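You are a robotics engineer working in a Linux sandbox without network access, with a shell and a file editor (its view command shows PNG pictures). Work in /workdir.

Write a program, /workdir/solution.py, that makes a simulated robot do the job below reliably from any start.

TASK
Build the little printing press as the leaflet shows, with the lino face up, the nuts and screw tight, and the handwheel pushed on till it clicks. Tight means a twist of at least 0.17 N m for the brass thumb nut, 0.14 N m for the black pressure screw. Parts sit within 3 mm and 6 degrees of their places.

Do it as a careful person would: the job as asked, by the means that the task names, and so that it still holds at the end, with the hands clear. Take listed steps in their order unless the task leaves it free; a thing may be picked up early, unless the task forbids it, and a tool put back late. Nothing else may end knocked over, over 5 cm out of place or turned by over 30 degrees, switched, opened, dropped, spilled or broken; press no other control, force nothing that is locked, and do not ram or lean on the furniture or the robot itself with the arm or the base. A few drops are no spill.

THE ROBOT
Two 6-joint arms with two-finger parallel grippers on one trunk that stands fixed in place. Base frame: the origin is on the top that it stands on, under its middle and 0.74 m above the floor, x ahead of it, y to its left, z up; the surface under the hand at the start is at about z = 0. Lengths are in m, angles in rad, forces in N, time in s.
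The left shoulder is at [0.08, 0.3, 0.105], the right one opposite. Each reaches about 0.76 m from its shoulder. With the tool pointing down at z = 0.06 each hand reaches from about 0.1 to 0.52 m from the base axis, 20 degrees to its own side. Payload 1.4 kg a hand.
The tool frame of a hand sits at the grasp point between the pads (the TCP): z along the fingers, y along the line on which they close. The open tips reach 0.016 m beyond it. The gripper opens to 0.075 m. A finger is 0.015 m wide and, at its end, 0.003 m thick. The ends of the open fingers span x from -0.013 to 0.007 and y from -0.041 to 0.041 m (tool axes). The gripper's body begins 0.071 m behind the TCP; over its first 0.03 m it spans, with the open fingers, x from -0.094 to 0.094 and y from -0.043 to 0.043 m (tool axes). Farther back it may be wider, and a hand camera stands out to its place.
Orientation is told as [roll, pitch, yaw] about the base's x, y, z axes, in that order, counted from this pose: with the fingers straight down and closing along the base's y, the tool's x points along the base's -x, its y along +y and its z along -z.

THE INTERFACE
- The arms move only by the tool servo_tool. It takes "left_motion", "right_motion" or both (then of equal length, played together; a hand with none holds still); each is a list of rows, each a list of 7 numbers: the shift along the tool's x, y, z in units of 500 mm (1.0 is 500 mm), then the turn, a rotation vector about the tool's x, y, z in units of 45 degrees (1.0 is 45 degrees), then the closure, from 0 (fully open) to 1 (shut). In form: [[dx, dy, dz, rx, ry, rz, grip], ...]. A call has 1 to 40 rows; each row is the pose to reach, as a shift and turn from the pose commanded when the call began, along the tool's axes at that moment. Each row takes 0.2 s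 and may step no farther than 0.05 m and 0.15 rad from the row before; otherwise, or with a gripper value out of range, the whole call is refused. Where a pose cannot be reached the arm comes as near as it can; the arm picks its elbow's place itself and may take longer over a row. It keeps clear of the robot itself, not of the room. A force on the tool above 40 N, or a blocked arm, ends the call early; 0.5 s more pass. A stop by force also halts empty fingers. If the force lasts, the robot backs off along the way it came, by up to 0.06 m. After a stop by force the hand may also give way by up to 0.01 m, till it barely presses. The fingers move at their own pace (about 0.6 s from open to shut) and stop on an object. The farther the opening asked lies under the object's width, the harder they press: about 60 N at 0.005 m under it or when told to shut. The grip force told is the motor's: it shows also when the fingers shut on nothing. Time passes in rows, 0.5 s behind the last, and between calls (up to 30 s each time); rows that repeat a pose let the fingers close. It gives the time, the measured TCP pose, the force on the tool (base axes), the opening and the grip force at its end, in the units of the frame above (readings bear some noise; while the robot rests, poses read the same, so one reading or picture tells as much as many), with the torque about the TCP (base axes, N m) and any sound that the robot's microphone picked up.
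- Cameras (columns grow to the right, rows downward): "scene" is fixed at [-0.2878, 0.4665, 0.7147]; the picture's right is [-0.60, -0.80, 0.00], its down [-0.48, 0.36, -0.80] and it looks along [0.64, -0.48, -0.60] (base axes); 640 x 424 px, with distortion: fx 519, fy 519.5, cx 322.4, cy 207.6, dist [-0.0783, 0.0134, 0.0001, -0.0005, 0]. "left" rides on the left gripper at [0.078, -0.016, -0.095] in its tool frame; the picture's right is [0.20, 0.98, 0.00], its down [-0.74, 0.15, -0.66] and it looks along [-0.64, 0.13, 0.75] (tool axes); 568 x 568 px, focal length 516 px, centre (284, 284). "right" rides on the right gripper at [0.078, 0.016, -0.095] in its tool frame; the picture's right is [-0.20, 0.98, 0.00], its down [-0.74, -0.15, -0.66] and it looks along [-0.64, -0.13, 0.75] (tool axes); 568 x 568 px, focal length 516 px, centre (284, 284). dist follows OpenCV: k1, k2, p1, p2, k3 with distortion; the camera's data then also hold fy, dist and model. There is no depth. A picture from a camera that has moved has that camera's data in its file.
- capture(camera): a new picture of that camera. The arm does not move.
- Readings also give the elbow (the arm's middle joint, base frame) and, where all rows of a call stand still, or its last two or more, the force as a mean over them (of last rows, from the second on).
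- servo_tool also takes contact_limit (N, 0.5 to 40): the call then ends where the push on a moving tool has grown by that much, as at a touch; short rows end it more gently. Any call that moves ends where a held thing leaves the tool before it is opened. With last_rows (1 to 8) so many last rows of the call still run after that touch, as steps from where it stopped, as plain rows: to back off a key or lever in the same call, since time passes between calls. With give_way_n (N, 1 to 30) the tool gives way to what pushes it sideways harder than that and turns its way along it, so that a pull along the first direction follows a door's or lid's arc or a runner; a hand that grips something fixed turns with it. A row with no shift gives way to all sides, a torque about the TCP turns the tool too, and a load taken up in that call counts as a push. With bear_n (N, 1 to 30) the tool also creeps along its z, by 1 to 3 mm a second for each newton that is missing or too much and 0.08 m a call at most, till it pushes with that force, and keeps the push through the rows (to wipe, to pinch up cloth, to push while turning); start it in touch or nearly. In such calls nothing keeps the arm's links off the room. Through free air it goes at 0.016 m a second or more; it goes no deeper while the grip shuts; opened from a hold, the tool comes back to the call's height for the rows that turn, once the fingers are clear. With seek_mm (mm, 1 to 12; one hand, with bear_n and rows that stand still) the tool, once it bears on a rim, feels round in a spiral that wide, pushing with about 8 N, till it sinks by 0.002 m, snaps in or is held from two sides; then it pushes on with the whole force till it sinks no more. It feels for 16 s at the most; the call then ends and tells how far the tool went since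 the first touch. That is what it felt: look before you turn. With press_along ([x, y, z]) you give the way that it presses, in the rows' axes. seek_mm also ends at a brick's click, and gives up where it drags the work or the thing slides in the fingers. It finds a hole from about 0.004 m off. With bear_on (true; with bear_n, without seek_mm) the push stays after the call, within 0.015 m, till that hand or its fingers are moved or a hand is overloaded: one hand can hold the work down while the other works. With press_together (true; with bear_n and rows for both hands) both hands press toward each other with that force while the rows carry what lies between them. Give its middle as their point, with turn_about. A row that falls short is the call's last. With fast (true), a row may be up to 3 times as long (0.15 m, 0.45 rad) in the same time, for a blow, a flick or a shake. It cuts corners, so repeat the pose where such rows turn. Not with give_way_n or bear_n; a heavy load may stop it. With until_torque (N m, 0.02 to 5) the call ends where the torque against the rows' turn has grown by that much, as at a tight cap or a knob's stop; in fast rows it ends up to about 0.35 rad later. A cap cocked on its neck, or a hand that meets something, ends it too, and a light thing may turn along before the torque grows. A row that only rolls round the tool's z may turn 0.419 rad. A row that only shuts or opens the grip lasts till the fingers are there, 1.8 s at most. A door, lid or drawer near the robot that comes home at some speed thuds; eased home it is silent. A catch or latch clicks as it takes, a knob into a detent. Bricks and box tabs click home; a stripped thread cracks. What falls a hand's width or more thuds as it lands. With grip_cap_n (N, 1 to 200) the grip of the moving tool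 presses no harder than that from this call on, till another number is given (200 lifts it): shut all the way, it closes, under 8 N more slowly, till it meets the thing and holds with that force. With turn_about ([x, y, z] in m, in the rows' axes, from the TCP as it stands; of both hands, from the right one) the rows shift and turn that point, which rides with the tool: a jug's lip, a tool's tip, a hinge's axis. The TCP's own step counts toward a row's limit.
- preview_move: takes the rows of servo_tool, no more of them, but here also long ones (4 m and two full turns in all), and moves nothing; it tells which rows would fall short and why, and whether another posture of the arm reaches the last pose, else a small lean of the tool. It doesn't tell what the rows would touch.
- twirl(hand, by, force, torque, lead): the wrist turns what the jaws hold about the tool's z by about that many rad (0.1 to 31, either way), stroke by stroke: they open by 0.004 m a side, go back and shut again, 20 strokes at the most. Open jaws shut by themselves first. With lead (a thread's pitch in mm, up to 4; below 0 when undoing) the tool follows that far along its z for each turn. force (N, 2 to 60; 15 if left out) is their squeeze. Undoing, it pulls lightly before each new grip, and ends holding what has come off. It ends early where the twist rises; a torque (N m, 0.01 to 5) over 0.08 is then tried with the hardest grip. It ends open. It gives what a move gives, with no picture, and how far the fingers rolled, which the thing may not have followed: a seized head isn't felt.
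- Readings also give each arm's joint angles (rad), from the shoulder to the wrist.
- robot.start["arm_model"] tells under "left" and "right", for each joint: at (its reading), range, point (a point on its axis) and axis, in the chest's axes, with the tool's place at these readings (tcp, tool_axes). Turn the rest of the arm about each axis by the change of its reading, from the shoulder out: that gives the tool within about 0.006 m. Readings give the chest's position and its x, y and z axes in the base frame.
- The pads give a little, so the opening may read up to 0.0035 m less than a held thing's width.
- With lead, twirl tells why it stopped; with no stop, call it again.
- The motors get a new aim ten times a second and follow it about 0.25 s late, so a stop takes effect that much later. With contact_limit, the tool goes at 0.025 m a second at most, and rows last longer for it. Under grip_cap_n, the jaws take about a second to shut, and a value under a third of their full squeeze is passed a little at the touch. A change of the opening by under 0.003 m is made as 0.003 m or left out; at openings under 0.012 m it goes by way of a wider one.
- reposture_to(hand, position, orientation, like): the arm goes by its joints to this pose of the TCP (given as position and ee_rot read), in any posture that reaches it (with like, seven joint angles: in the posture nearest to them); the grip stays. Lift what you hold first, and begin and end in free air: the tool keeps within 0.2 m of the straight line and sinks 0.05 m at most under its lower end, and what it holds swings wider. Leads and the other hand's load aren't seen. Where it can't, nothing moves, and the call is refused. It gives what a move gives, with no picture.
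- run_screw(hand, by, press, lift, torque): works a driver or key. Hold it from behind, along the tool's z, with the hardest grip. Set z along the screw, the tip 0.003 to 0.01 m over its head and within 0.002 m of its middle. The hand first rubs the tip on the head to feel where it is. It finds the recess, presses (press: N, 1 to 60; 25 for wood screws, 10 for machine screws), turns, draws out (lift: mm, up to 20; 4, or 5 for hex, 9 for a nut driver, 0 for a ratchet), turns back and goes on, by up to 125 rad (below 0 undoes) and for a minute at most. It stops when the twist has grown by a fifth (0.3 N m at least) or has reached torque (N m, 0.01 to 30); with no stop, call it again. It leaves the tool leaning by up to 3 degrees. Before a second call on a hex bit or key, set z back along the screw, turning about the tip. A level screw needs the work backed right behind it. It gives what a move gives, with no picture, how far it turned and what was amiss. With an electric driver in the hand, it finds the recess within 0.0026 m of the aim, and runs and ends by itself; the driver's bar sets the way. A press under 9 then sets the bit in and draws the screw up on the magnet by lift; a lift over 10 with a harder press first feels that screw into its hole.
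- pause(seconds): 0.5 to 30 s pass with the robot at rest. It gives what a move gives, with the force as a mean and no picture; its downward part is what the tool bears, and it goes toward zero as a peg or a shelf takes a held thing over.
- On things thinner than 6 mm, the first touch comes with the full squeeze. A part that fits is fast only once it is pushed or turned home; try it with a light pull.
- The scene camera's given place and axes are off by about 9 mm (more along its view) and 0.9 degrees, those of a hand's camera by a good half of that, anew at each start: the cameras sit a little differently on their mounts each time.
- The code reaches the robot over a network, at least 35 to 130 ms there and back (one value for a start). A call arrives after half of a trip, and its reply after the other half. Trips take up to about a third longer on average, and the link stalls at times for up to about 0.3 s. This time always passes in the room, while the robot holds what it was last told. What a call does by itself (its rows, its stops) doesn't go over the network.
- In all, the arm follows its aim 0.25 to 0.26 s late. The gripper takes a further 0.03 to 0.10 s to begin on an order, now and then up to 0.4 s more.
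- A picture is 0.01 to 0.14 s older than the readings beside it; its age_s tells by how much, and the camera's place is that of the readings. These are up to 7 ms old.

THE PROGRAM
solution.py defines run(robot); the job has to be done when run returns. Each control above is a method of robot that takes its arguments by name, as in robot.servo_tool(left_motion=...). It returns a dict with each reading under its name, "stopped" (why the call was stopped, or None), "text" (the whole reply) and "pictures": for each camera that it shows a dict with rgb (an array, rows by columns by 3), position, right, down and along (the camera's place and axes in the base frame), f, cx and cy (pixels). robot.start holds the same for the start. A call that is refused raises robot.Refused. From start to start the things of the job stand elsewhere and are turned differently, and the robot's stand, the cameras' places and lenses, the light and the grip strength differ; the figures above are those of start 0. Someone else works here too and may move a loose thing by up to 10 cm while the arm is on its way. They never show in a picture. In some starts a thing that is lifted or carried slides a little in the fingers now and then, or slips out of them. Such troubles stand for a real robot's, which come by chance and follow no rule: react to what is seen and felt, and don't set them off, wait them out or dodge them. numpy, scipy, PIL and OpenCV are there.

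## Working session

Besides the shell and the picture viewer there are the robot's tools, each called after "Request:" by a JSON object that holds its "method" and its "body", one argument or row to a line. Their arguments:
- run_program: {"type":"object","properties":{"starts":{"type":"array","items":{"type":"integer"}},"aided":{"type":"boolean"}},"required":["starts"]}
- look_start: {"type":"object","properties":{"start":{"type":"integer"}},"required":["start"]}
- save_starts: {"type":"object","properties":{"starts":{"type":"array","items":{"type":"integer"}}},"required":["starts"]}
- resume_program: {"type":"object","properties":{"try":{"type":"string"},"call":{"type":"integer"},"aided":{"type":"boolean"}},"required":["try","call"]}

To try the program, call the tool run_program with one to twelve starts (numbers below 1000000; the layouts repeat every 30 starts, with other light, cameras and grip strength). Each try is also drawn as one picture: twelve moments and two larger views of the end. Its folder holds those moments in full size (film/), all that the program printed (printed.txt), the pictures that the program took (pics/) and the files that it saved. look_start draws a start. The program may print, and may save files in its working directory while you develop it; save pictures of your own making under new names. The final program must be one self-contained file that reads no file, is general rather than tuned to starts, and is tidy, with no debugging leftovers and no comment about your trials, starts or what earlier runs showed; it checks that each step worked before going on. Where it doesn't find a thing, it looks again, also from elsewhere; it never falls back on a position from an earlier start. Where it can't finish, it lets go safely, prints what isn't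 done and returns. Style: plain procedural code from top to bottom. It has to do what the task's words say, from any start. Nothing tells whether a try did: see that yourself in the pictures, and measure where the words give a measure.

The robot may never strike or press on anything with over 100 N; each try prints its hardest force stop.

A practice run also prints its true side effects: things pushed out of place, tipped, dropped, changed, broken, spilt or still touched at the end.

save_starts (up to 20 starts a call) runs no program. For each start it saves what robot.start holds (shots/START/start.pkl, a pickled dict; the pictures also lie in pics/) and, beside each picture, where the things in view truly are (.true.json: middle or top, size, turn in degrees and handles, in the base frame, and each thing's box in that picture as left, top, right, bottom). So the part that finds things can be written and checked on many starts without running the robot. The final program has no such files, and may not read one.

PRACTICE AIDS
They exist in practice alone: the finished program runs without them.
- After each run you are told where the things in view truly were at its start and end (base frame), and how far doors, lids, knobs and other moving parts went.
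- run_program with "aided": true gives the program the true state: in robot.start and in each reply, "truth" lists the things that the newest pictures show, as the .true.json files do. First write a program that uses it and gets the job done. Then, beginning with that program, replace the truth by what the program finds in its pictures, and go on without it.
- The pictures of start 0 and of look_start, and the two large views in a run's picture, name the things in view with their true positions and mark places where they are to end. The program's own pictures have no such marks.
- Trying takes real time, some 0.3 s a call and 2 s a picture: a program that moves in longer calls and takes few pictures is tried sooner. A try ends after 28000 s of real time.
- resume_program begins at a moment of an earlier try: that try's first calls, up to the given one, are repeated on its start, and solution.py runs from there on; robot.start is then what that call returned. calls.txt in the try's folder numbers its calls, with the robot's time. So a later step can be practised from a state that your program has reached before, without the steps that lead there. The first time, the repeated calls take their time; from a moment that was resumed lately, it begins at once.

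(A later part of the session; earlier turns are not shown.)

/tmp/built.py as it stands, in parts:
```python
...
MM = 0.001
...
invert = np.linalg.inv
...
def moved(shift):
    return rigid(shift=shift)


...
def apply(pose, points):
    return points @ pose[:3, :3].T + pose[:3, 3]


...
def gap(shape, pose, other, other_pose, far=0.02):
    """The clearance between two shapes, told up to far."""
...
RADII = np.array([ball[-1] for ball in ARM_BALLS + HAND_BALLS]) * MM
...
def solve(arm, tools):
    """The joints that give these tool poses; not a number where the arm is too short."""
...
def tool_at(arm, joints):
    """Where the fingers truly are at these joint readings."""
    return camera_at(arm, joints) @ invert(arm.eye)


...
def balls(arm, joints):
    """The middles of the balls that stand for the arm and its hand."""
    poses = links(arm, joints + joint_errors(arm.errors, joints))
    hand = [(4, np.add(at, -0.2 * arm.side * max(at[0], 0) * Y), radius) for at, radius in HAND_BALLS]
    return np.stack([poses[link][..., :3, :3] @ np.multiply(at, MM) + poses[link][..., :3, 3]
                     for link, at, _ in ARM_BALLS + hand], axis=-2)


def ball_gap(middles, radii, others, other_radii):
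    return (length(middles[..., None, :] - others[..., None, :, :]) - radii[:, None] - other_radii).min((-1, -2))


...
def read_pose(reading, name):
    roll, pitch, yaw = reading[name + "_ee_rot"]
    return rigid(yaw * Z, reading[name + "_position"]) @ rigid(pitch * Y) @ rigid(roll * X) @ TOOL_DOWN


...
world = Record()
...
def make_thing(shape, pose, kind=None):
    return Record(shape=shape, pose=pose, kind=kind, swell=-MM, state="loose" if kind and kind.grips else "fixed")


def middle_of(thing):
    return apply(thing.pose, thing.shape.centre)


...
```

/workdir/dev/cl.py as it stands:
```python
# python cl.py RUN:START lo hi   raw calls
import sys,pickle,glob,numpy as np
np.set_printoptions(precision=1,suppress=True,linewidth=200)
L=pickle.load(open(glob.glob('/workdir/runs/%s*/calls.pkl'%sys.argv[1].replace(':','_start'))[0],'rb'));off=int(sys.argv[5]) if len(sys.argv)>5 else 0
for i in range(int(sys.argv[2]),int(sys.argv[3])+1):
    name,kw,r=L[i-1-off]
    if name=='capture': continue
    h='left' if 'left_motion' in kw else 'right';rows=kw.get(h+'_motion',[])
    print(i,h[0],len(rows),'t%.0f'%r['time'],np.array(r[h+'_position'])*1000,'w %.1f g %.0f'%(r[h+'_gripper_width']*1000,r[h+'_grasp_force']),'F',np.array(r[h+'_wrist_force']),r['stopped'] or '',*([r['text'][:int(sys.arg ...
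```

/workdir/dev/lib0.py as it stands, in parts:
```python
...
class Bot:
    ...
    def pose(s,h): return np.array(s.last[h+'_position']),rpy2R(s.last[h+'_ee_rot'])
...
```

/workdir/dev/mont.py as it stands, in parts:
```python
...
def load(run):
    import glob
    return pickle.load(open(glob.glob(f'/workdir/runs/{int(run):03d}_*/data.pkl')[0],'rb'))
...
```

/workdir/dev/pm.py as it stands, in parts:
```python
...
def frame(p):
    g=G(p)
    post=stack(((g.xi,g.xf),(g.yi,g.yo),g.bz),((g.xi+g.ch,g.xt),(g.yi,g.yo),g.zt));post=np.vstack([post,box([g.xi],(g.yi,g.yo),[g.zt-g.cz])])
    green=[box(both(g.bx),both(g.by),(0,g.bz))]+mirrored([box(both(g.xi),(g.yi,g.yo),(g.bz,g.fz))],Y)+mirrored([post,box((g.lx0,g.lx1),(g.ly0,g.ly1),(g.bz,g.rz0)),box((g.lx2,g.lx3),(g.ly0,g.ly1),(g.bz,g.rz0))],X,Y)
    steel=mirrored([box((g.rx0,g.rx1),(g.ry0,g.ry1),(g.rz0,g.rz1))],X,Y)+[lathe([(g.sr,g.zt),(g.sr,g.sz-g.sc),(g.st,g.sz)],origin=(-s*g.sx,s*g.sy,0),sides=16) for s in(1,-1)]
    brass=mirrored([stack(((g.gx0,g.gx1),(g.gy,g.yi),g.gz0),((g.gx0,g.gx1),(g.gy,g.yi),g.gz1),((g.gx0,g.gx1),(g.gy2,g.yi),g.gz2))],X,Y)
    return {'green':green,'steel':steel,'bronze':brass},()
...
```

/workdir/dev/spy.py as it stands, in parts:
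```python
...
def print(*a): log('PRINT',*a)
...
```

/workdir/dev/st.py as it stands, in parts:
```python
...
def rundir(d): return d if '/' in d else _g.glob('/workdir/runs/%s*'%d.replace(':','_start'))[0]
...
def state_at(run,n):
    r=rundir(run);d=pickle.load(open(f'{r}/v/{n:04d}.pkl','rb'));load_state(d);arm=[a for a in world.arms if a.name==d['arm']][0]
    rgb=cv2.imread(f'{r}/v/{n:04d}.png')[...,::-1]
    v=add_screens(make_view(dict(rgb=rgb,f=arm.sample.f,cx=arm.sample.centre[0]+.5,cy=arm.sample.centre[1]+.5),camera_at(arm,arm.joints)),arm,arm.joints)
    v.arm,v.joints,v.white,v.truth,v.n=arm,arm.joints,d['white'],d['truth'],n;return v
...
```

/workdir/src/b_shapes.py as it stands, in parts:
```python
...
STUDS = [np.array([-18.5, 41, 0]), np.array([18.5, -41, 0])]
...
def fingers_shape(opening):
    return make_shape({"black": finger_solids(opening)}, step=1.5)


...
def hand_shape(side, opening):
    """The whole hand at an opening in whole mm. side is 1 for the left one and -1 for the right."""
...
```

```bash
cd /workdir; dev/lg 021:24 260 266 | head -8; echo; W=170 dev/lg 021:7 617 700 "stroke|touch|pull|refit|PRINT|measure" | head -40; echo;  W=170 dev/lg 021:7 740 806 "stroke|touch|pull|refit|PRINT|measure|STOP|hard|tight|seat|span" | head -40; cd dev; python cl.py 021:7 555 555 900 | cut -c1-900
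```

```text
260 refit True 0.94/0.85/1.00 [-53 -0.5 61.9 0.1 -0.1 0.3]
261 glide [-0.1 -0 0.6]
262 refit True 0.92/1.00/0.95 [-57.6 -1.5 61 0.3 -0 0.6]
263 press [-1.1 1.1 -0.6] F [-0.2 -3.1 -0.7]
264 fingers 0 -> 43.0
266 held 0.86 [-28.4 0 20.3 -0.1 121.2 0.8]
266 PRINT the lino does not sit well in the fingers
266 PRINT there is no place to put the lino down

619 measure 0.79/0.66:0.60 0.65/0.41:0.85 [-19 41.3 151.8 0.3 0.3 89.9] grasp [-3.6 -1.6 17]
620 touch [-0.7 0.5 19.2] F [-1.8 -2.7 2.7] T [-7 2 2] w 20.4 g 50
621 stroke 0 True 0.75 [1 2.5 19.8] F [3.7 1.6 6] T [-6 4 7] w 21.0 g 17
622 pull [0.7 1.8 20] F [-0.5 -0.8 0.6] T [2 -3 -1] w 21.0 g 17
627 refit True 0.81/0.73/0.94 [-17.9 41.5 148.3 0.1 -0.2 -0]
630 stroke 1 True 0.75 [0.1 2.3 20.3] F [4.7 2.8 6.5] T [-10 4 9] w 21.3 g 9
636 stroke 2 True 0.76 [0.8 0.8 21.3] F [3.5 2.6 7.2] T [-7 8 7] w 21.3 g 12
642 stroke 3 True 0.75 [2.5 3.3 21.4] F [3.3 2.4 5.6] T [-2 6 8] w 20.7 g 12
643 pull [2.1 2.6 21.6] F [0.7 0.7 1.4] T [-4 0 -2] w 20.7 g 13
648 refit False 0.47/0.66/0.56 [-18.7 41 153.2 0 0 0]
651 stroke 4 True 0.76 [2.1 1.3 22.2] F [1.2 -1.6 2.8] T [-3 7 8] w 21.0 g 12
657 stroke 5 True 0.75 [4.5 3.3 23.2] F [3.5 2.3 4.9] T [-7 9 13] w 21.3 g 13
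663 stroke 6 True 0.75 [2.9 4.5 23.6] F [1.8 0.4 4.9] T [-6 7 7] w 21.0 g 10
667 refit True 0.72/0.79/0.90 [-18.9 43.4 149.2 1.4 -0.3 0]
670 stroke 7 True 0.75 [-4.5 1.4 24.3] F [1.6 0.8 6.4] T [-4 9 9] w 20.7 g 13
676 stroke 8 True 0.74 [-4 2.9 25.1] F [-0.6 -1.2 3] T [-2 6 11] w 21.3 g 12
682 stroke 9 True 0.74 [-2.2 4.7 25.8] F [0 -0.7 3.1] T [-4 2 6] w 21.0 g 12
686 refit True 0.66/0.79/0.96 [-21.1 44.7 149.3 1.8 -0.2 0]
689 stroke 10 True 0.74 [-4.8 4.5 26.7] F [1.4 2.2 6.7] T [-2 9 12] w 20.7 g 12
695 PRINT the nut slipped out of the fingers

743 measure 0.65/0.67:0.81 0.32/0.30:0.71 [-16.8 40.8 153.8 -0.5 0.5 135.2] grasp [2.8 3.1 20.3]
743 span 2.0943951023931953
744 touch [1.6 -0.8 20.8] F [-1.6 1.6 7.1] T [9 -8 2] w 20.7 g 50
745 stroke 0 True 2.09 [-2.7 -0.3 18.7] F [-6.8 3.7 -2.3] T [0 -10 6] w 20.7 g 16
746 pull [-6.9 -1.7 19.1] F [-1.2 1.1 -0.3] T [-4 -5 -3] w 20.7 g 15
751 refit True 0.79/0.85/0.56 [-18.6 37.9 134.6 -2.9 -0.9 0]
754 stroke 1 True 2.08 [5.1 6.9 11.1] F [-4.4 4.8 -0.4] T [11 -5 14] w 20.7 g 11
760 stroke 2 True 2.07 [6 9 1.4] F [-2.7 2.9 0.6] T [21 1 7] w 20.7 g 12
766 stroke 3 True 2.09 [2.2 0.7 -0.2] F [-3.8 3.7 -0.2] T [7 2 14] w 21.6 g 10
767 pull [2.1 0.6 0.3] F [2.5 -0.4 2.7] T [-3 -1 -3] w 21.3 g 10
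772 refit False 0.15/0.22/0.00 [-18.5 41 131.6 0 0 0]
775 stroke 4 True 2.08 [1.9 0.3 0.7] F [-3 1.3 -0.4] T [11 3 7] w 21.3 g 12
778 STOPPED stopped in row 16 (left hand): the force on the tool passed its limit at 132 N (the readings are from after the stop); the commanded pose is now the measured 
781 stroke 5 True 2.09 [2.3 -0.4 7.4] F [-4.8 3.2 0.3] T [3 3 5] w 21.0 g 10
787 stroke 6 True 2.09 [4.1 3.3 2.2] F [-3.9 2.6 -0.2] T [14 7 6] w 21.0 g 14
791 refit True 0.78/0.28/0.84 [-18.3 41 133.8 -0.3 -0.7 0]
794 STOPPED stopped in row 3 (left hand): the torque grew by the amount asked; the commanded pose is now the measured one
794 stroke 7 False 0.09 [-2.5 0.3 0.8] F [-2.8 4.1 -4.6] T [5 -1 -10] w 21.0 g 14
799 hard F [-0.7 2.4 0.5] T [-6 3 -8] w 20.7 g 50
801 tighten True (np.float64(0.9857228703535288), array([2.6, 1.4, 1.1])) F [0.5 -1.3 1.2] T [-8 7 10] w 20.4 g 50
805 seat nut True 0.83/1.00/0.46 [-18 41.5 134 -0.1 0 0]
555 r 18 t1301 [301.4  12.4 165.8] w 21.0 g 11 F [-3.9 -6.1  0.4]  time: 1300.7
left_position: [0.189, 0.0483, 0.2523]
left_ee_rot: [-0.509, -0.576, 0.265]
left_wrist_force: [-0.2, -0.2, 1.7]
left_wrist_torque: [-0.13, -0.1, -0.01]
left_gripper_width: 0.0745
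left_grasp_force: 0.1
left_joint angles: [1.222, -0.37, 0.0, 1.744, 1.145, 2.019, 1.187]
left_elbow: [0.0342, 0.371, 0.3511]
right_position: [0.3014, 0.0124, 0.1658]
right_ee_rot: [0.065, -0.458, -0.152]
right_wrist_force: [-3.9, -6.1, 0.4]
right_wrist_torque: [-0.01, 0.09, 0.14]
right_gripper_width: 0.021
right_grasp_force: 11.3
right_joint angles: [0.979, 0.319, 0.0, 1.292, 1.262, 1.951, 1.063]
right_elbow: [0.1169, -0.215, 0.356]
right hand out of reach, approached as far as the arm can: row 18 (row 18: the arm would meet the other arm; short by 0.0 m and 0.14 rad)
right joints allow a turn about the tool's z of: [0.873, 0.0]
chest position: [-0.0001, 0.0, 0.1051]
chest axes: [[1.0, 0.0, 0.0], [0
```

```bash
cd /workdir/dev; cat ov.py; ls ../runs/021_start7/o | awk -F. '$1>=536 && $1<=945' | tr '\n' ' '; python ov.py 021:7 538-560 4 330
```

```text
# python ov.py DIR lo hi [cols size]  montage of overlays
import sys,glob,cv2,os; from mont import mont
d=sys.argv[1];d=d if '/' in d else glob.glob('/workdir/runs/%s*'%d.replace(':','_start'))[0]
fs=[f for f in sorted(glob.glob(d+'/o/*.jpg')) if any(int(r.split('-')[0])<=int(f[-8:-4])<=int(r.split('-')[-1]) for r in sys.argv[2].split(','))]
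s=int(sys.argv[4]) if len(sys.argv)>4 else 400
mont([cv2.resize(cv2.imread(f),(s,s),interpolation=cv2.INTER_AREA)[...,::-1] for f in fs],min(len(fs),int(sys.argv[3]) if len(sys.argv)>3 else 3));print(len(fs))
0537.jpg 0538.jpg 0540.jpg 0541.jpg 0543.jpg 0544.jpg 0552.jpg 0576.jpg 0579.jpg 0581.jpg 0586.jpg 0591.jpg 0592.jpg 0594.jpg 0595.jpg 0597.jpg 0598.jpg 0600.jpg 0601.jpg 0603.jpg 0604.jpg 0606.jpg 0607.jpg 0609.jpg 0610.jpg 0612.jpg 0613.jpg 0615.jpg 0616.jpg 0618.jpg 0619.jpg 0627.jpg 0648.jpg 0667.jpg 0686.jpg 0700.jpg 0704.jpg 0706.jpg 0710.jpg 0716.jpg 0717.jpg 0721.jpg 0722.jpg 0726.jpg 0727.jpg 0729.jpg 0730.jpg 0732.jpg 0733.jpg 0737.jpg 0738.jpg 0742.jpg 0743.jpg 0751.jpg 0772.jpg 0791.jpg 0805.jpg 0812.jpg 0816.jpg 0818.jpg 0823.jpg 0826.jpg 0828.jpg 0832.jpg 0837.jpg 0838.jpg 0840.jpg 0841.jpg 0843.jpg 0844.jpg 0852.jpg 0879.jpg 0882.jpg 0884.jpg 0888.jpg 0893.jpg 0894.jpg 0896.jpg 0897.jpg 0899.jpg 0900.jpg 0902.jpg 0903.jpg 0905.jpg 0906.jpg 0914.jpg 0935.jpg 6
```

View /workdir/pics/a.png

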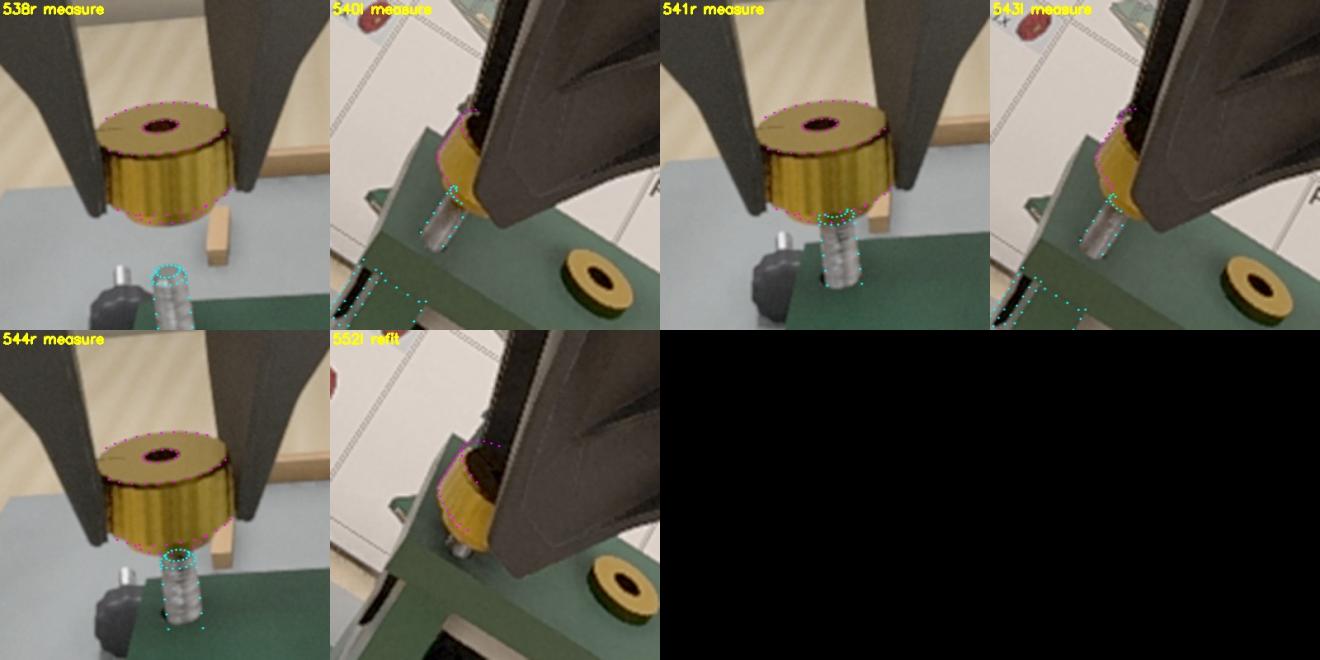

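```bash
cd /workdir/dev; cat > tr.py <<'E'
# python tr.py RUN:START name lo hi [offset]  true pose of parts over calls
import sys,pickle,glob,numpy as np
L=pickle.load(open(glob.glob('/workdir/runs/%s*/calls.pkl'%sys.argv[1].replace(':','_start'))[0],'rb'));last=None;off=int(sys.argv[5]) if len(sys.argv)>5 else 0
for i in range(int(sys.argv[3]),min(int(sys.argv[4]),len(L)+off)+1):
    T=[(*(np.array(t['centre'])*1000).round(1).tolist(),t['yaw'],t['tilt']) for t in L[i-1-off][2].get('truth') or [] if sys.argv[2] in t['name'] and t['centre'][2]>float(sys.argv[6] if len(sys.argv)>6 else 0.1)]
    if T and T!=last: print(i,*[' '.join('%g'%v for v in t)+';' for t in T],end=' | ');last=T
print()
E
python tr.py 021:7 nut 540 580;python tr.py 021:7 nut 740 810; python tr.py 021:7 nut 840 950; W=170 ./lg 021:7 840 945 "stroke|touch|pull|refit|PRINT|hard|tight|seat|span"; python cl.py 021:7 775 779; python - <<'E'
import pickle
L=pickle.load(open('/workdir/runs/021_start7/calls.pkl','rb'));print([t for t in L[551][2]['truth'] if 'nut' in t['name']])
E
```

```text
540 311 10 160 -177 1; | 542 311 11 161 -176 1; | 545 312 11 151 -177 0; | 546 312 11 151 65 0; | 555 312 11 150 -47 0; | 558 312 11 150 -46 0; | 561 312 11 150 -155 0; | 564 312 11 150 -123 0; | 567 312 11 150 126 0; | 569 312 11 150 121 0; | 570 312 11 150 70 0; | 572 312 11 150 67 0; | 
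740 313 11 165 -27 173; 312 11 150 59 0; | 744 313 11 164 -27 176; 312 11 150 58 0; | 745 305 8 164 -139 179; 312 11 149 21 0; | 746 302 7 164 -139 179; 312 11 150 21 0; | 747 302 7 164 -139 179; 312 11 149 21 0; | 748 301 7 164 -139 179; 312 11 149 21 0; | 749 312 11 149 21 0; | 750 312 11 150 23 0; | 754 312 11 149 -97 0; | 757 312 11 149 -95 0; | 760 312 11 149 146 0; | 763 312 11 149 148 0; | 766 312 11 149 29 0; | 771 312 11 149 31 0; | 775 312 10 148 -89 0; | 778 311 11 148 -93 0; | 779 311 11 148 -94 0; | 781 312 11 148 166 0; | 787 311 11 148 47 0; | 788 311 10 148 47 0; | 790 311 11 148 47 0; | 792 311 10 148 47 0; | 793 312 10 148 47 0; | 794 312 11 148 41 0; | 800 311 10 147 9 0; | 801 311 10 147 -13 0; | 
840 351 -72 172 47 0; 312 10 147 -28 0; | 842 351 -72 160 47 1; 312 10 147 -28 0; | 845 352 -70 159 47 0; 312 10 147 -28 0; | 846 351 -72 161 -58 2; 312 10 147 -28 0; | 847 354 -71 165 -57 3; 312 10 147 -28 0; | 848 353 -70 161 -57 3; 312 10 147 -28 0; | 849 354 -70 161 -57 3; 312 10 147 -28 0; | 850 312 10 147 -28 0; | 874 312 10 147 -15 0; | 889 345 -53 170 -120 1; 312 10 147 -15 0; | 890 347 -61 172 -121 1; 312 10 147 -15 0; | 895 349 -67 169 -120 1; 312 10 147 -15 0; | 898 349 -69 161 -121 1; 312 10 147 -15 0; | 901 349 -71 161 -120 1; 312 10 147 -15 0; | 904 348 -69 163 -121 0; 312 10 147 -15 0; | 907 347 -68 159 -120 1; 312 10 147 -15 0; | 908 348 -72 151 125 0; 312 10 147 -15 0; | 915 348 -72 151 124 0; 312 10 147 -15 0; | 917 348 -72 151 6 0; 312 10 147 -15 0; | 921 348 -72 151 3 0; 312 10 147 -15 0; | 923 348 -72 150 -119 0; 312 10 147 -15 0; | 929 348 -72 150 117 0; 311 10 147 -15 0; | 931 348 -72 150 118 0; 311 10 147 -15 0; | 938 348 -72 150 -7 0; 311 10 147 -15 0; | 942 348 -72 150 -14 0; 311 10 147 -15 0; | 
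844 span 1.832595714594046
845 touch [0.9 0.4 15.1] F [-0.3 1.1 -0.2] T [5 2 1] w 20.2 g 50
846 stroke 0 True 1.82 [0.7 1.5 16] F [-7.9 3.6 -4.6] T [5 -10 7] w 20.4 g 17
847 pull [3 1.9 20.1] F [1.3 -1.6 0.4] T [2 -6 2] w 20.4 g 17
852 refit False 0.28/0.54/0.00 [18.4 -41 147.8 0 0 0]
855 PRINT the nut slipped out of the fingers
882 refit True 0.89/1.00/0.98 [65.7 -47.3 11 -0.2 2.3 8.2]
884 refit True 0.79/1.00/0.97 [66.5 -49.8 11.7 -1.5 -0.1 8.2]
906 span 2.356194490192345
907 touch [-1.4 0.8 13.2] F [1.8 0.2 3.4] T [-8 1 1] w 20.7 g 14
908 stroke 0 False 1.97 [3.5 -2.8 5.7] F [0 2.4 2.3] T [-4 2 -19] w 20.7 g 14
909 pull [2.9 -1.6 6.2] F [-0.2 -1 -3] T [4 -2 -2] w 20.7 g 13
914 refit True 0.68/0.90/0.91 [18.5 -41 138.1 -0.4 -0.5 0]
917 stroke 1 False 2.06 [3.7 -2.8 5.7] F [1.8 4.4 3.6] T [-6 2 -9] w 20.7 g 14
923 stroke 2 False 2.13 [6.7 -3.6 7.1] F [1.8 3.8 3.5] T [-3 -4 -5] w 20.7 g 14
929 stroke 3 False 2.16 [7.1 -3.3 7.5] F [1.5 3.9 3.2] T [-5 -2 -7] w 20.7 g 13
930 pull [6.7 -3.1 7.7] F [-1.1 -1 -0.7] T [5 -3 -2] w 20.7 g 13
935 refit True 0.83/0.88/0.91 [18 -40.8 139.5 0 2.1 -0]
938 stroke 4 False 2.23 [7 -3.4 8] F [1.3 4 3.3] T [-3 -3 -6] w 20.7 g 13
944 PRINT the nut slipped out of the fingers
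775 l 18 t1760 [314.3  17.5 155.8] w 21.3 g 12 F [-3.   1.3 -0.4] 
776 l 1 t1761 [314.5  17.4 155.9] w 21.3 g 11 F [ 2.9 -1.1  4.6] 
777 l 3 t1762 [313.5  17.2 155.2] w 30.5 g 0 F [ 1.1 -0.7  2.8] 
778 l 18 t1766 [311.7  20.  164.3] w 33.3 g 0 F [-0.6  0.2  1.7] stopped in row 16 (left hand): the force on the tool passed its limit at 132 N (the readings are from after the stop); the commanded pose is now the measured one
779 l 3 t1768 [310.8  17.2 163.3] w 21.0 g 11 F [-1.9  1.   0.6] 
[{'name': 'brass thumb nut', 'centre': [0.455, -0.351, 0.013], 'size': [0.022, 0.022, 0.014], 'yaw': -178.0, 'tilt': 0, 'foot_top_z': [0.006, 0.02]}, {'name': 'brass thumb nut', 'centre': [0.312, 0.011, 0.151], 'size': [0.022, 0.022, 0.014], 'yaw': 65.0, 'tilt': 0, 'foot_top_z': [0.144, 0.158]}]
```

```bash
cd /workdir/dev; export OMP_NUM_THREADS=1 OPENBLAS_NUM_THREADS=1; cat > t1.py <<'E'
from st import *
np.set_printoptions(precision=1,suppress=True,linewidth=200)
v=state_at('021:7',772);L=pickle.load(open(rundir('021:7')+'/calls.pkl','rb'))
a,b=world.arms
nut=make_thing(world.kinds['nut'].shape,world.frame.pose@moved((STUDS[0]+135.3*Z)*MM))
br=[p for p in world.parts if p.kind.name=='bridge'][0]
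for n in (753,754,756,757,759,760,762,763,765,766,770,771,774,775,777,778,780,781,783,784):
    r=L[n-1][2]
    for x in world.arms: x.joints=solve(x,read_pose(r,x.name))
    T=tool_at(a,a.joints);w=r['left_gripper_width'];h=hand_shape(1,round(w*1000))
    c=apply(invert(T),middle_of(nut))*1000
    print(n,'w %.1f'%(w*1000),'nut in tool',c,'tipz %.1f'%(apply(invert(world.frame.pose)@T,fingers_shape(round(w*1000)).corners)[:,2].min()*1000),'arms %.0f'%(1000*ball_gap(balls(a,a.joints),RADII,balls(b,b.joints),RADII)),'nut %.1f bridge %.1f'%(1000*gap(h,T,nut.shape,nut.pose),1000*gap(h,T,br.shape,br.pose)),'lean %.0f'%np.degrees(np.arccos(-T[2,2])),np.array(r['left_wrist_force']))
E
python t1.py
```

```text
753 w 20.7 nut in tool [ 1.6  0.1 23.8] tipz 147.1 arms 29 nut 0.3 bridge 13.8 lean 24 [-1.2  2.7  0.5]
754 w 20.7 nut in tool [-2.4 -1.  24.1] tipz 146.1 arms 28 nut -0.0 bridge 11.1 lean 24 [-4.4  4.8 -0.4]
756 w 29.7 nut in tool [-1.9 -0.3 23.1] tipz 145.4 arms 28 nut 4.0 bridge 11.3 lean 24 [0.2 0.1 1.4]
757 w 29.7 nut in tool [-4.8 -0.7 15.4] tipz 136.9 arms 30 nut 3.5 bridge 5.0 lean 23 [-0.2  3.1 -2.8]
759 w 20.7 nut in tool [-4.9  0.5 15.4] tipz 137.1 arms 29 nut -0.9 bridge 5.1 lean 23 [-1.   3.6 -0.1]
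760 w 20.7 nut in tool [-8.5 -0.8 16.1] tipz 136.5 arms 26 nut -1.0 bridge 4.6 lean 23 [-2.7  2.9  0.6]
762 w 29.7 nut in tool [-9.5 -0.3 15.2] tipz 135.3 arms 26 nut 3.9 bridge 3.5 lean 23 [ 2.4 -0.5  2.7]
763 w 29.7 nut in tool [ 3.1  3.6 10.5] tipz 135.8 arms 27 nut 0.5 bridge 3.0 lean 26 [-0.8  3.3 -0.5]
765 w 21.3 nut in tool [ 2.3  0.8 10.7] tipz 135.7 arms 28 nut -1.1 bridge 3.5 lean 26 [0.2 3.4 1.4]
766 w 21.6 nut in tool [-1.  -1.2 11.2] tipz 134.5 arms 22 nut -1.1 bridge 2.5 lean 26 [-3.8  3.7 -0.2]
770 w 30.5 nut in tool [ 0.5  0.  11.1] tipz 135.1 arms 22 nut 4.2 bridge 3.6 lean 26 [2.2 0.3 4. ]
771 w 30.5 nut in tool [ 4.2  4.3 10.1] tipz 135.8 arms 26 nut -0.2 bridge 3.4 lean 26 [-1.4  5.3  1. ]
774 w 21.3 nut in tool [ 2.1  1.1 10.8] tipz 135.7 arms 28 nut -1.4 bridge 3.4 lean 26 [-0.8  2.8 -0.1]
775 w 21.3 nut in tool [-0.2 -1.2 11.8] tipz 135.3 arms 22 nut -1.5 bridge 3.0 lean 26 [-3.   1.3 -0.4]
777 w 30.5 nut in tool [ 0.1 -0.6 10.9] tipz 134.7 arms 22 nut 3.6 bridge 3.4 lean 26 [ 1.1 -0.7  2.8]
778 w 33.3 nut in tool [ 8.8 -5.3 19. ] tipz 145.6 arms 30 nut 0.5 bridge 10.5 lean 27 [-0.6  0.2  1.7]
780 w 21.0 nut in tool [ 8.6 -2.1 18. ] tipz 144.9 arms 28 nut -2.3 bridge 10.0 lean 27 [-1.9  0.3  0.9]
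781 w 21.0 nut in tool [ 3.  -1.9 17.6] tipz 141.8 arms 24 nut -2.0 bridge 7.7 lean 26 [-4.8  3.2  0.3]
783 w 30.0 nut in tool [ 2.8 -2.2 18.4] tipz 142.3 arms 25 nut 2.1 bridge 8.1 lean 26 [-0.1  0.1 -0.2]
784 w 30.0 nut in tool [ 0.9 -1.1 14. ] tipz 137.8 arms 30 nut 3.0 bridge 5.1 lean 25 [-0.9  5.  -3. ]
```

```bash
cd /workdir/dev; ./lg 021:7 225 322 "plan|PRINT|held|press|advance|seat|measure" | head -44; echo; for s in 8 17 3 16 29; do echo == $s; a=$(grep -a "checkpoint s3" ../runs/021_start$s/log.txt | cut -d' ' -f1); ./lg 021:$s $a $((a+75)) "plan lino|held|advance|seat lino|refit" | head -14 | cut -c1-110; done
```

```text
225 seat bed True 0.74/0.64/0.88 [0.9 -0.2 50.1 0.7 0.1 0]
228 plan lino left cost 5.6 w 44 [29.1 -0 25 -0 -142.5 0] 0
234 press [-0.5 1.7 31.8] F [-2.4 2.3 -0.9]
235 PRINT the fingers do not get round the lino
237 plan lino left cost 7.6 w 44 [29.1 -0 25 -0 -142.5 0] 0
243 press [4.3 -1.1 29.2] F [0.1 0.5 1.9]
244 PRINT the fingers do not get round the lino
246 plan lino left cost 9.1 w 44 [14.4 -0 19.9 176.5 -0 -35.1] 12
252 press [-0.9 -2.4 20.1] F [0.3 -1.5 0.9]
253 PRINT the fingers do not get round the lino
255 plan lino left cost 8.3 w 44 [29.1 0 22.9 0 -142.5 -0] 0
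262 press [0.3 0.4 35.4] F [-1.9 0.6 -0.3]
263 PRINT the fingers do not get round the lino
265 plan lino right cost 11.1 w 44 [-14.4 0 19.9 0 157.5 -0] 12
273 press [0.1 0.7 1.2] F [-0.3 -0.8 0.6]
276 held 0.99 [-14.1 -0.1 21 -0.3 157 0.3]
280 advance short 10.7 F [-0.3 0.9 10.2]
285 plan lino left cost 3.6 w 44 [-25.5 0 21.9 166.3 -0 68.9] 0
293 press [0.4 0 1.6] F [0 3.1 -0.1]
296 held 0.87 [-25.3 -0.2 23.7 -166 0.6 -68.4]
303 measure 0.85/0.79:0.80 0.80/0.75:0.81 [-3.2 -2.2 138 3.1 5.9 -0.3] grasp [-25.3 0.3 24.6]
306 measure 0.87/0.80:0.85 0.74/0.75:0.80 [-3.3 -1.5 134.9 -0.1 3.9 0.3] grasp [-24.3 0 25.8]
311 measure 0.94/0.80:0.75 0.58/0.45:0.85 [-0.9 0.8 64.9 0.1 4.6 0.4] grasp [-23.9 -0 26.6]
314 measure 0.94/0.80:0.76 0.57/0.44:0.85 [-2.2 -0.7 65 0.7 5.9 -0.2] grasp [-23.9 0.2 26.4]
315 press [0.8 0.1 2.3] F [-0.5 0.6 0.6]
316 advance short 2.8 F [0.7 -0.2 2.6]
317 press [1.4 0.1 2.4] F [-0.2 0.8 0.5]
321 seat lino True 0.60/0.45/0.64 [2.9 0.4 55.2 0.5 0.5 0.4]

== 8
327 plan lino right cost 8.1 w 44 [14.4 0 19.9 176.5 0 -35.1] 12
332 refit True 0.99/1.00/0.88 [-200.8 131.4 4.8 1.2 -6.8 3.8]
334 refit True 0.98/1.00/0.85 [-199.9 130.4 4.3 1.2 -6.6 3.4]
338 held 1.00 [16.3 -0.1 21.6 -176.1 -0.8 34.7]
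343 advance short 13.4 F [0.2 2 12.4]
348 plan lino right cost 4.3 w 44 [-29.4 -0 19.1 0 112.5 -0] 0
351 refit True 0.87/1.00/0.99 [-60.8 -0.4 64.4 0.8 0.3 -0.2]
353 refit True 0.94/1.00/0.93 [-63.1 -0.5 62.8 0.8 0.6 0.4]
357 held 0.75 [-32.2 0.1 18.7 0.5 111.4 -0.4]
377 advance short 1.8 F [0.2 1.9 1.9]
382 seat lino True 0.84/0.45/0.70 [2.6 -1.1 54.8 0.1 0.5 -0.4]
390 refit True 0.94/0.69/0.98 [-34.5 -198.3 20.8 -0.9 1.1 0.5]
392 refit True 0.94/0.96/0.91 [-34.1 -195 20.5 -1.5 1.1 0.4]
396 held 0.92 [-0.1 9.9 7.7 -110.7 110.7 29.1]
== 17
307 plan lino left cost 8.3 w 44 [-14.4 0 19.9 0 157.5 -0] 12
310 refit True 0.85/1.00/0.95 [-134.3 0.2 3.8 -0.3 0.4 29.3]
312 refit True 0.82/1.00/0.98 [-134.2 0.4 3.1 -0.2 0.4 29.5]
316 held 0.99 [-14.6 0.1 19.3 0 157.2 0.1]
320 advance short 11.7 F [1.1 -2.9 9.7]
325 plan lino left cost 5.0 w 44 [-34.4 0 19.1 0 112.5 -0] 0
328 refit True 0.87/1.00/0.90 [-46 -1.4 60.4 -0.2 1.1 -0.8]
330 refit True 0.93/1.00/0.88 [-46.4 -1.1 62.5 -0.3 0.1 -1.9]
334 held 0.85 [-36.4 0.4 17.6 -2.5 119.1 0.5]
== 3
213 plan lino left cost 8.0 w 44 [14.4 0 19.9 176.5 0 -35.1] 12
219 refit True 0.97/1.00/0.98 [-187.7 30.1 0.4 -0.6 -8.1 0]
221 refit True 0.97/1.00/0.95 [-186.3 31.4 0.6 -0.6 -8.1 0.2]
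225 held 1.00 [15.5 0 20.7 176.2 -0.3 -35.5]
230 advance short 12.7 F [2.2 -5.9 10.4]
236 plan lino right cost 4.3 w 44 [-29.4 0 19.1 0 112.5 -0] 0
239 refit True 0.76/0.86/0.92 [-60.7 2.9 61.7 0.4 3.3 0.6]
241 refit True 0.90/1.00/0.97 [-61.2 -1.5 61.5 0.3 1.7 -1]
245 held 0.87 [-31.9 -1.1 19.1 0.1 113.7 -0.7]
== 16
270 plan lino right cost 7.4 w 44 [-14.4 -0 19.9 0 157.5 0] 12
275 refit True 0.76/1.00/0.97 [-230.5 180.6 1.1 0.5 -0.8 110]
277 refit True 0.96/1.00/0.93 [-230 181.4 1 0.2 -1.3 110]
281 held 0.97 [-14.4 0.2 18.8 1.1 157.2 -1.4]
285 advance short 12.1 F [0.8 3.2 11.2]
290 plan lino right cost 4.2 w 44 [-29.4 0 19.1 0 112.5 -0] 0
293 refit True 0.96/0.98/1.00 [-58.3 1.5 60.1 0.2 6.2 -0.5]
295 refit True 0.94/0.91/1.00 [-58.6 1.1 59.9 0.4 6.2 -1.1]
299 held 0.85 [-28 -1.3 19 -0.5 118.7 -0.6]
== 29
285 plan lino left cost 7.6 w 44 [14.4 0 19.9 176.5 -0 -35.1] 12
288 refit True 0.90/1.00/0.96 [-139.9 352.3 0.7 0.9 -0.7 119.8]
290 refit True 0.97/1.00/0.95 [-139.8 351.8 0.6 1 -0.7 119.6]
294 held 0.99 [14.5 0.1 20.3 176.5 -0.2 -35]
298 advance short 12.4 F [1.7 -4.8 9.6]
304 plan lino right cost 4.2 w 44 [-29.4 0 19.1 0 112.5 -0] 0
307 refit True 0.84/0.77/0.99 [-54.6 1.9 63.5 2.9 -0.1 0]
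309 refit True 0.91/1.00/0.93 [-60.2 6.3 61.6 0.3 0.4 3.8]
313 held 0.79 [-32.4 0.4 17.8 0.7 112.1 -0.5]
```

```bash
cd /workdir/dev; a=$(grep -a "checkpoint s7" ../runs/021_start8/log.txt | cut -d' ' -f1); ./lg 021:8 $a 9999 | grep -v glide | uniq | head -34 | cut -c1-130; echo; ./lg 021:0 0 9999 "PRINT|STOP|checkp|plan|examine|seat" | uniq -f1 | head -40 | cut -c1-130; for s in 24 17 7 0 3 8 16 29; do ./lg 021:$s 0 9999 "^[0-9]+ seat" | cut -d' ' -f3- ; done | sort | awk '{k=$1; if(c[k]++<3) print}' | cut -c1-100
```

```text
528 seat block True 0.69/0.78/0.98 [-0.1 -41.6 92.1 -0 0.1 -0.1]
528 checkpoint s7 sim 1352 real 1673
531 examine yoke 1.44 0.91/1.00/1.00 [18.9 165.9 10.9 -0.1 -3.9 -0.4]
531 plan yoke left cost 2.4 w 28 [-0 -13.7 12.5 105.7 105.7 -35.9] 0
532 fingers 40 -> 39.8
534 refit True 0.88/0.49/1.00 [20.9 161.8 8.2 1.4 -3.4 1.1]
536 refit True 0.83/0.76/0.98 [20.6 160.3 8.4 0.2 -5.5 0.3]
537 press [-0.4 0.1 -0.5] F [3.5 -0.8 -0.3]
538 fingers 0 -> 28.0
540 held 0.60 [-0.2 -14.7 9.9 106.4 104.3 -34.6]
546 measure 0.77/0.80:0.75 0.33/0.67:0.85 [-1.7 -0.7 148.3 0.5 4.3 0.1] grasp [-0.3 -19.3 9.5]
549 register failed 0.46/0.12/0.00
549 measure 0.66/0.80:0.57 0.48/0.53:0.79 [-0.2 -0.3 128 1.8 -1 0.5] grasp [-0.4 -19 9.2]
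552 register failed 0.43/0.12/0.00
552 measure 0.75/0.80:0.45 0.48/0.56:0.80 [-0.3 -0.4 128.6 0 -0.6 -0] grasp [-0.2 -18.9 9.1]
553 press [-0.2 -0.9 14.2] F [-0.7 -0.8 3.7]
556 register failed 0.37/0.12/0.00
556 measure 0.78/0.79:0.45 0.48/0.55:0.78 [0.4 -0.3 127.7 2.3 -1.3 -0] grasp [-0.1 -18.8 8.7]
557 press [-0.5 -0.9 15.5] F [-4.7 4.5 1.6]
560 register failed 0.38/0.13/0.00
560 measure 0.79/0.79:0.43 0.52/0.55:0.81 [0.3 -0.4 128.4 0.6 -0.4 -0.1] grasp [-0.1 -18.8 8.7]
561 press [-0.2 -1.4 15.4] F [0.3 -0.6 6]
564 register failed 0.46/0.13/0.00
564 measure 0.81/0.79:0.46 0.49/0.54:0.80 [0.7 -0.3 127.9 1.5 -0.8 0.1] grasp [-0.1 -19.2 8.4]
565 press [0.2 -1.3 15.1] F [-2.8 1.7 1.3]
568 register failed 0.34/0.12/0.00
568 measure 0.70/0.80:0.52 0.56/0.53:0.80 [0.8 -0.4 127.2 0.2 0.4 -0.6] grasp [-0.1 -19.7 8.6]
571 register failed 0.36/0.13/0.00
571 measure 0.84/0.79:0.43 0.44/0.50:0.81 [1.3 -0.4 128 0.5 -1.6 0.8] grasp [-0.1 -19.2 8.2]
574 register failed 0.40/0.12/0.00
574 measure 0.85/0.79:0.49 0.49/0.52:0.81 [0.7 -0.5 128.4 -0.6 -0.5 -0] grasp [-0.1 -19.2 8.2]
575 press [0.6 -1.9 12.3] F [-1 0.8 4.1]
578 register failed 0.26/0.12/0.00
578 measure 0.83/1.00:0.41 0.37/0.41:0.80 [2 -0.1 127 2.7 -1.5 1.1] grasp [-1.8 -19.1 6.6]

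33 checkpoint cal sim 71 real 80
64 checkpoint survey sim 198 real 302
66 examine bearing 1.36 0.98/1.00/0.68 [-146.4 -5.1 1.3 -0.2 0.3 -176.5]
66 plan bearing right cost 3.3 w 18 [13.3 -0 35.5 170.4 0 -57.9] 0
98 seat bearing True 0.94/0.53/0.97 [-0.3 41.1 21.8 0 0.2 0.2]
98 checkpoint s0 sim 272 real 402
101 examine bearing 1.03 0.69/1.00/0.58 [-105.7 401.1 -7.4 -8 -3 100]
104 examine bearing 0.00 0.36/1.00/0.73 [-105.7 401.1 -7.4 -8 -3 100]
112 examine bearing 0.00 0.38/0.99/0.65 [-108.1 393.4 -7.6 7.6 3.6 111.5]
114 examine bearing 0.00 0.41/1.00/0.71 [-108.1 393.4 -7.6 7.6 3.6 111.5]
120 examine bearing 0.00 0.35/1.00/0.78 [-107.8 416.8 6.3 75.3 -69.2 81.4]
123 examine bearing 0.00 0.36/1.00/0.49 [-107.8 416.8 6.3 75.3 -69.2 81.4]
135 examine bearing 0.00 0.39/1.00/0.61 [-97 374.4 17.2 -52.9 -77.4 -54]
138 examine bearing 0.00 0.30/1.00/0.62 [-97 374.4 17.2 -52.9 -77.4 -54]
157 PRINT no bearing was found
513 PRINT the bearing could not be fitted
bearing True 0.74/0.79/0.74 [0.4 40.9 21.7 0 -0.3 0.2]
bearing True 0.76/0.66/0.97 [0.4 -40.6 21.7 0.2 0 0.1]
bearing True 0.80/0.92/0.90 [0.1 40.8 21.9 0.1 0 0.1]
bed True 0.74/0.64/0.88 [0.9 -0.2 50.1 0.7 0.1 0]
bed True 0.82/0.56/0.95 [0.2 0.6 50.9 0.2 -0.2 0]
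bed True 0.82/0.63/0.82 [1.2 0.3 50.5 0.7 0.1 0.2]
block True 0.69/0.78/0.98 [-0.1 -41.6 92.1 -0 0.1 -0.1]
block True 0.80/0.87/0.92 [0 40.6 92 0 0 0]
block True 0.85/0.74/0.91 [-0.3 -41.5 92.1 -0.2 0.1 -0]
bridge True 0.97/0.95/0.55 [0.6 -0 122.1 -0.2 0 -0.1]
lino True 0.60/0.45/0.64 [2.9 0.4 55.2 0.5 0.5 0.4]
lino True 0.84/0.45/0.70 [2.6 -1.1 54.8 0.1 0.5 -0.4]
nut True 0.83/1.00/0.46 [-18 41.5 134 -0.1 0 0]
rubber roller True 0.82/0.58/0.98 [0.6 -0.4 82.1 0.1 0 -0.2]
rubber roller True 0.91/0.49/0.93 [0.7 -0.3 82.1 0.3 0 -0.3]
steel roller True 0.71/0.69/0.55 [-0 -0.2 36.2 -0 0 0.2]
steel roller True 0.71/0.69/0.69 [0.2 0.2 36.3 -0.1 -0 0.1]
steel roller True 0.72/0.38/0.78 [0.4 0.1 36.2 0.1 -0 0.1]
yoke True 0.82/0.84/0.80 [0.5 0.3 108.2 0 -0.5 -0.2]
```

```bash
cd /workdir/dev; python ov.py 021:8 531-553 5 260; cp ../pics/a.png ../pics/b.png;  python ov.py 021:0 101-138 4 260; python - <<'E'
import cv2,numpy as np
a=cv2.imread('/workdir/pics/a.png');b=cv2.imread('/workdir/pics/b.png');w=max(a.shape[1],b.shape[1])
cv2.imwrite('/workdir/pics/a.png',np.vstack([np.pad(x,((0,0),(0,w-x.shape[1]),(0,0))) for x in (b,a)]))
E
python tr.py 021:8 yoke 528 560 0 0
```

```text
10
8
528 400 85 21 -90 0; | 538 401 85 21 -90 1; | 539 395 88 56 -90 1; | 541 374 -78 156 -91 4; | 542 378 -76 152 -90 4; | 544 379 -76 152 -90 4; | 547 380 -76 132 -90 3; | 550 380 -76 133 -91 2; | 553 380 -76 133 -91 4; | 554 380 -76 132 -91 4; | 557 381 -75 133 -91 2; | 558 380 -75 133 -91 2; | 
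```

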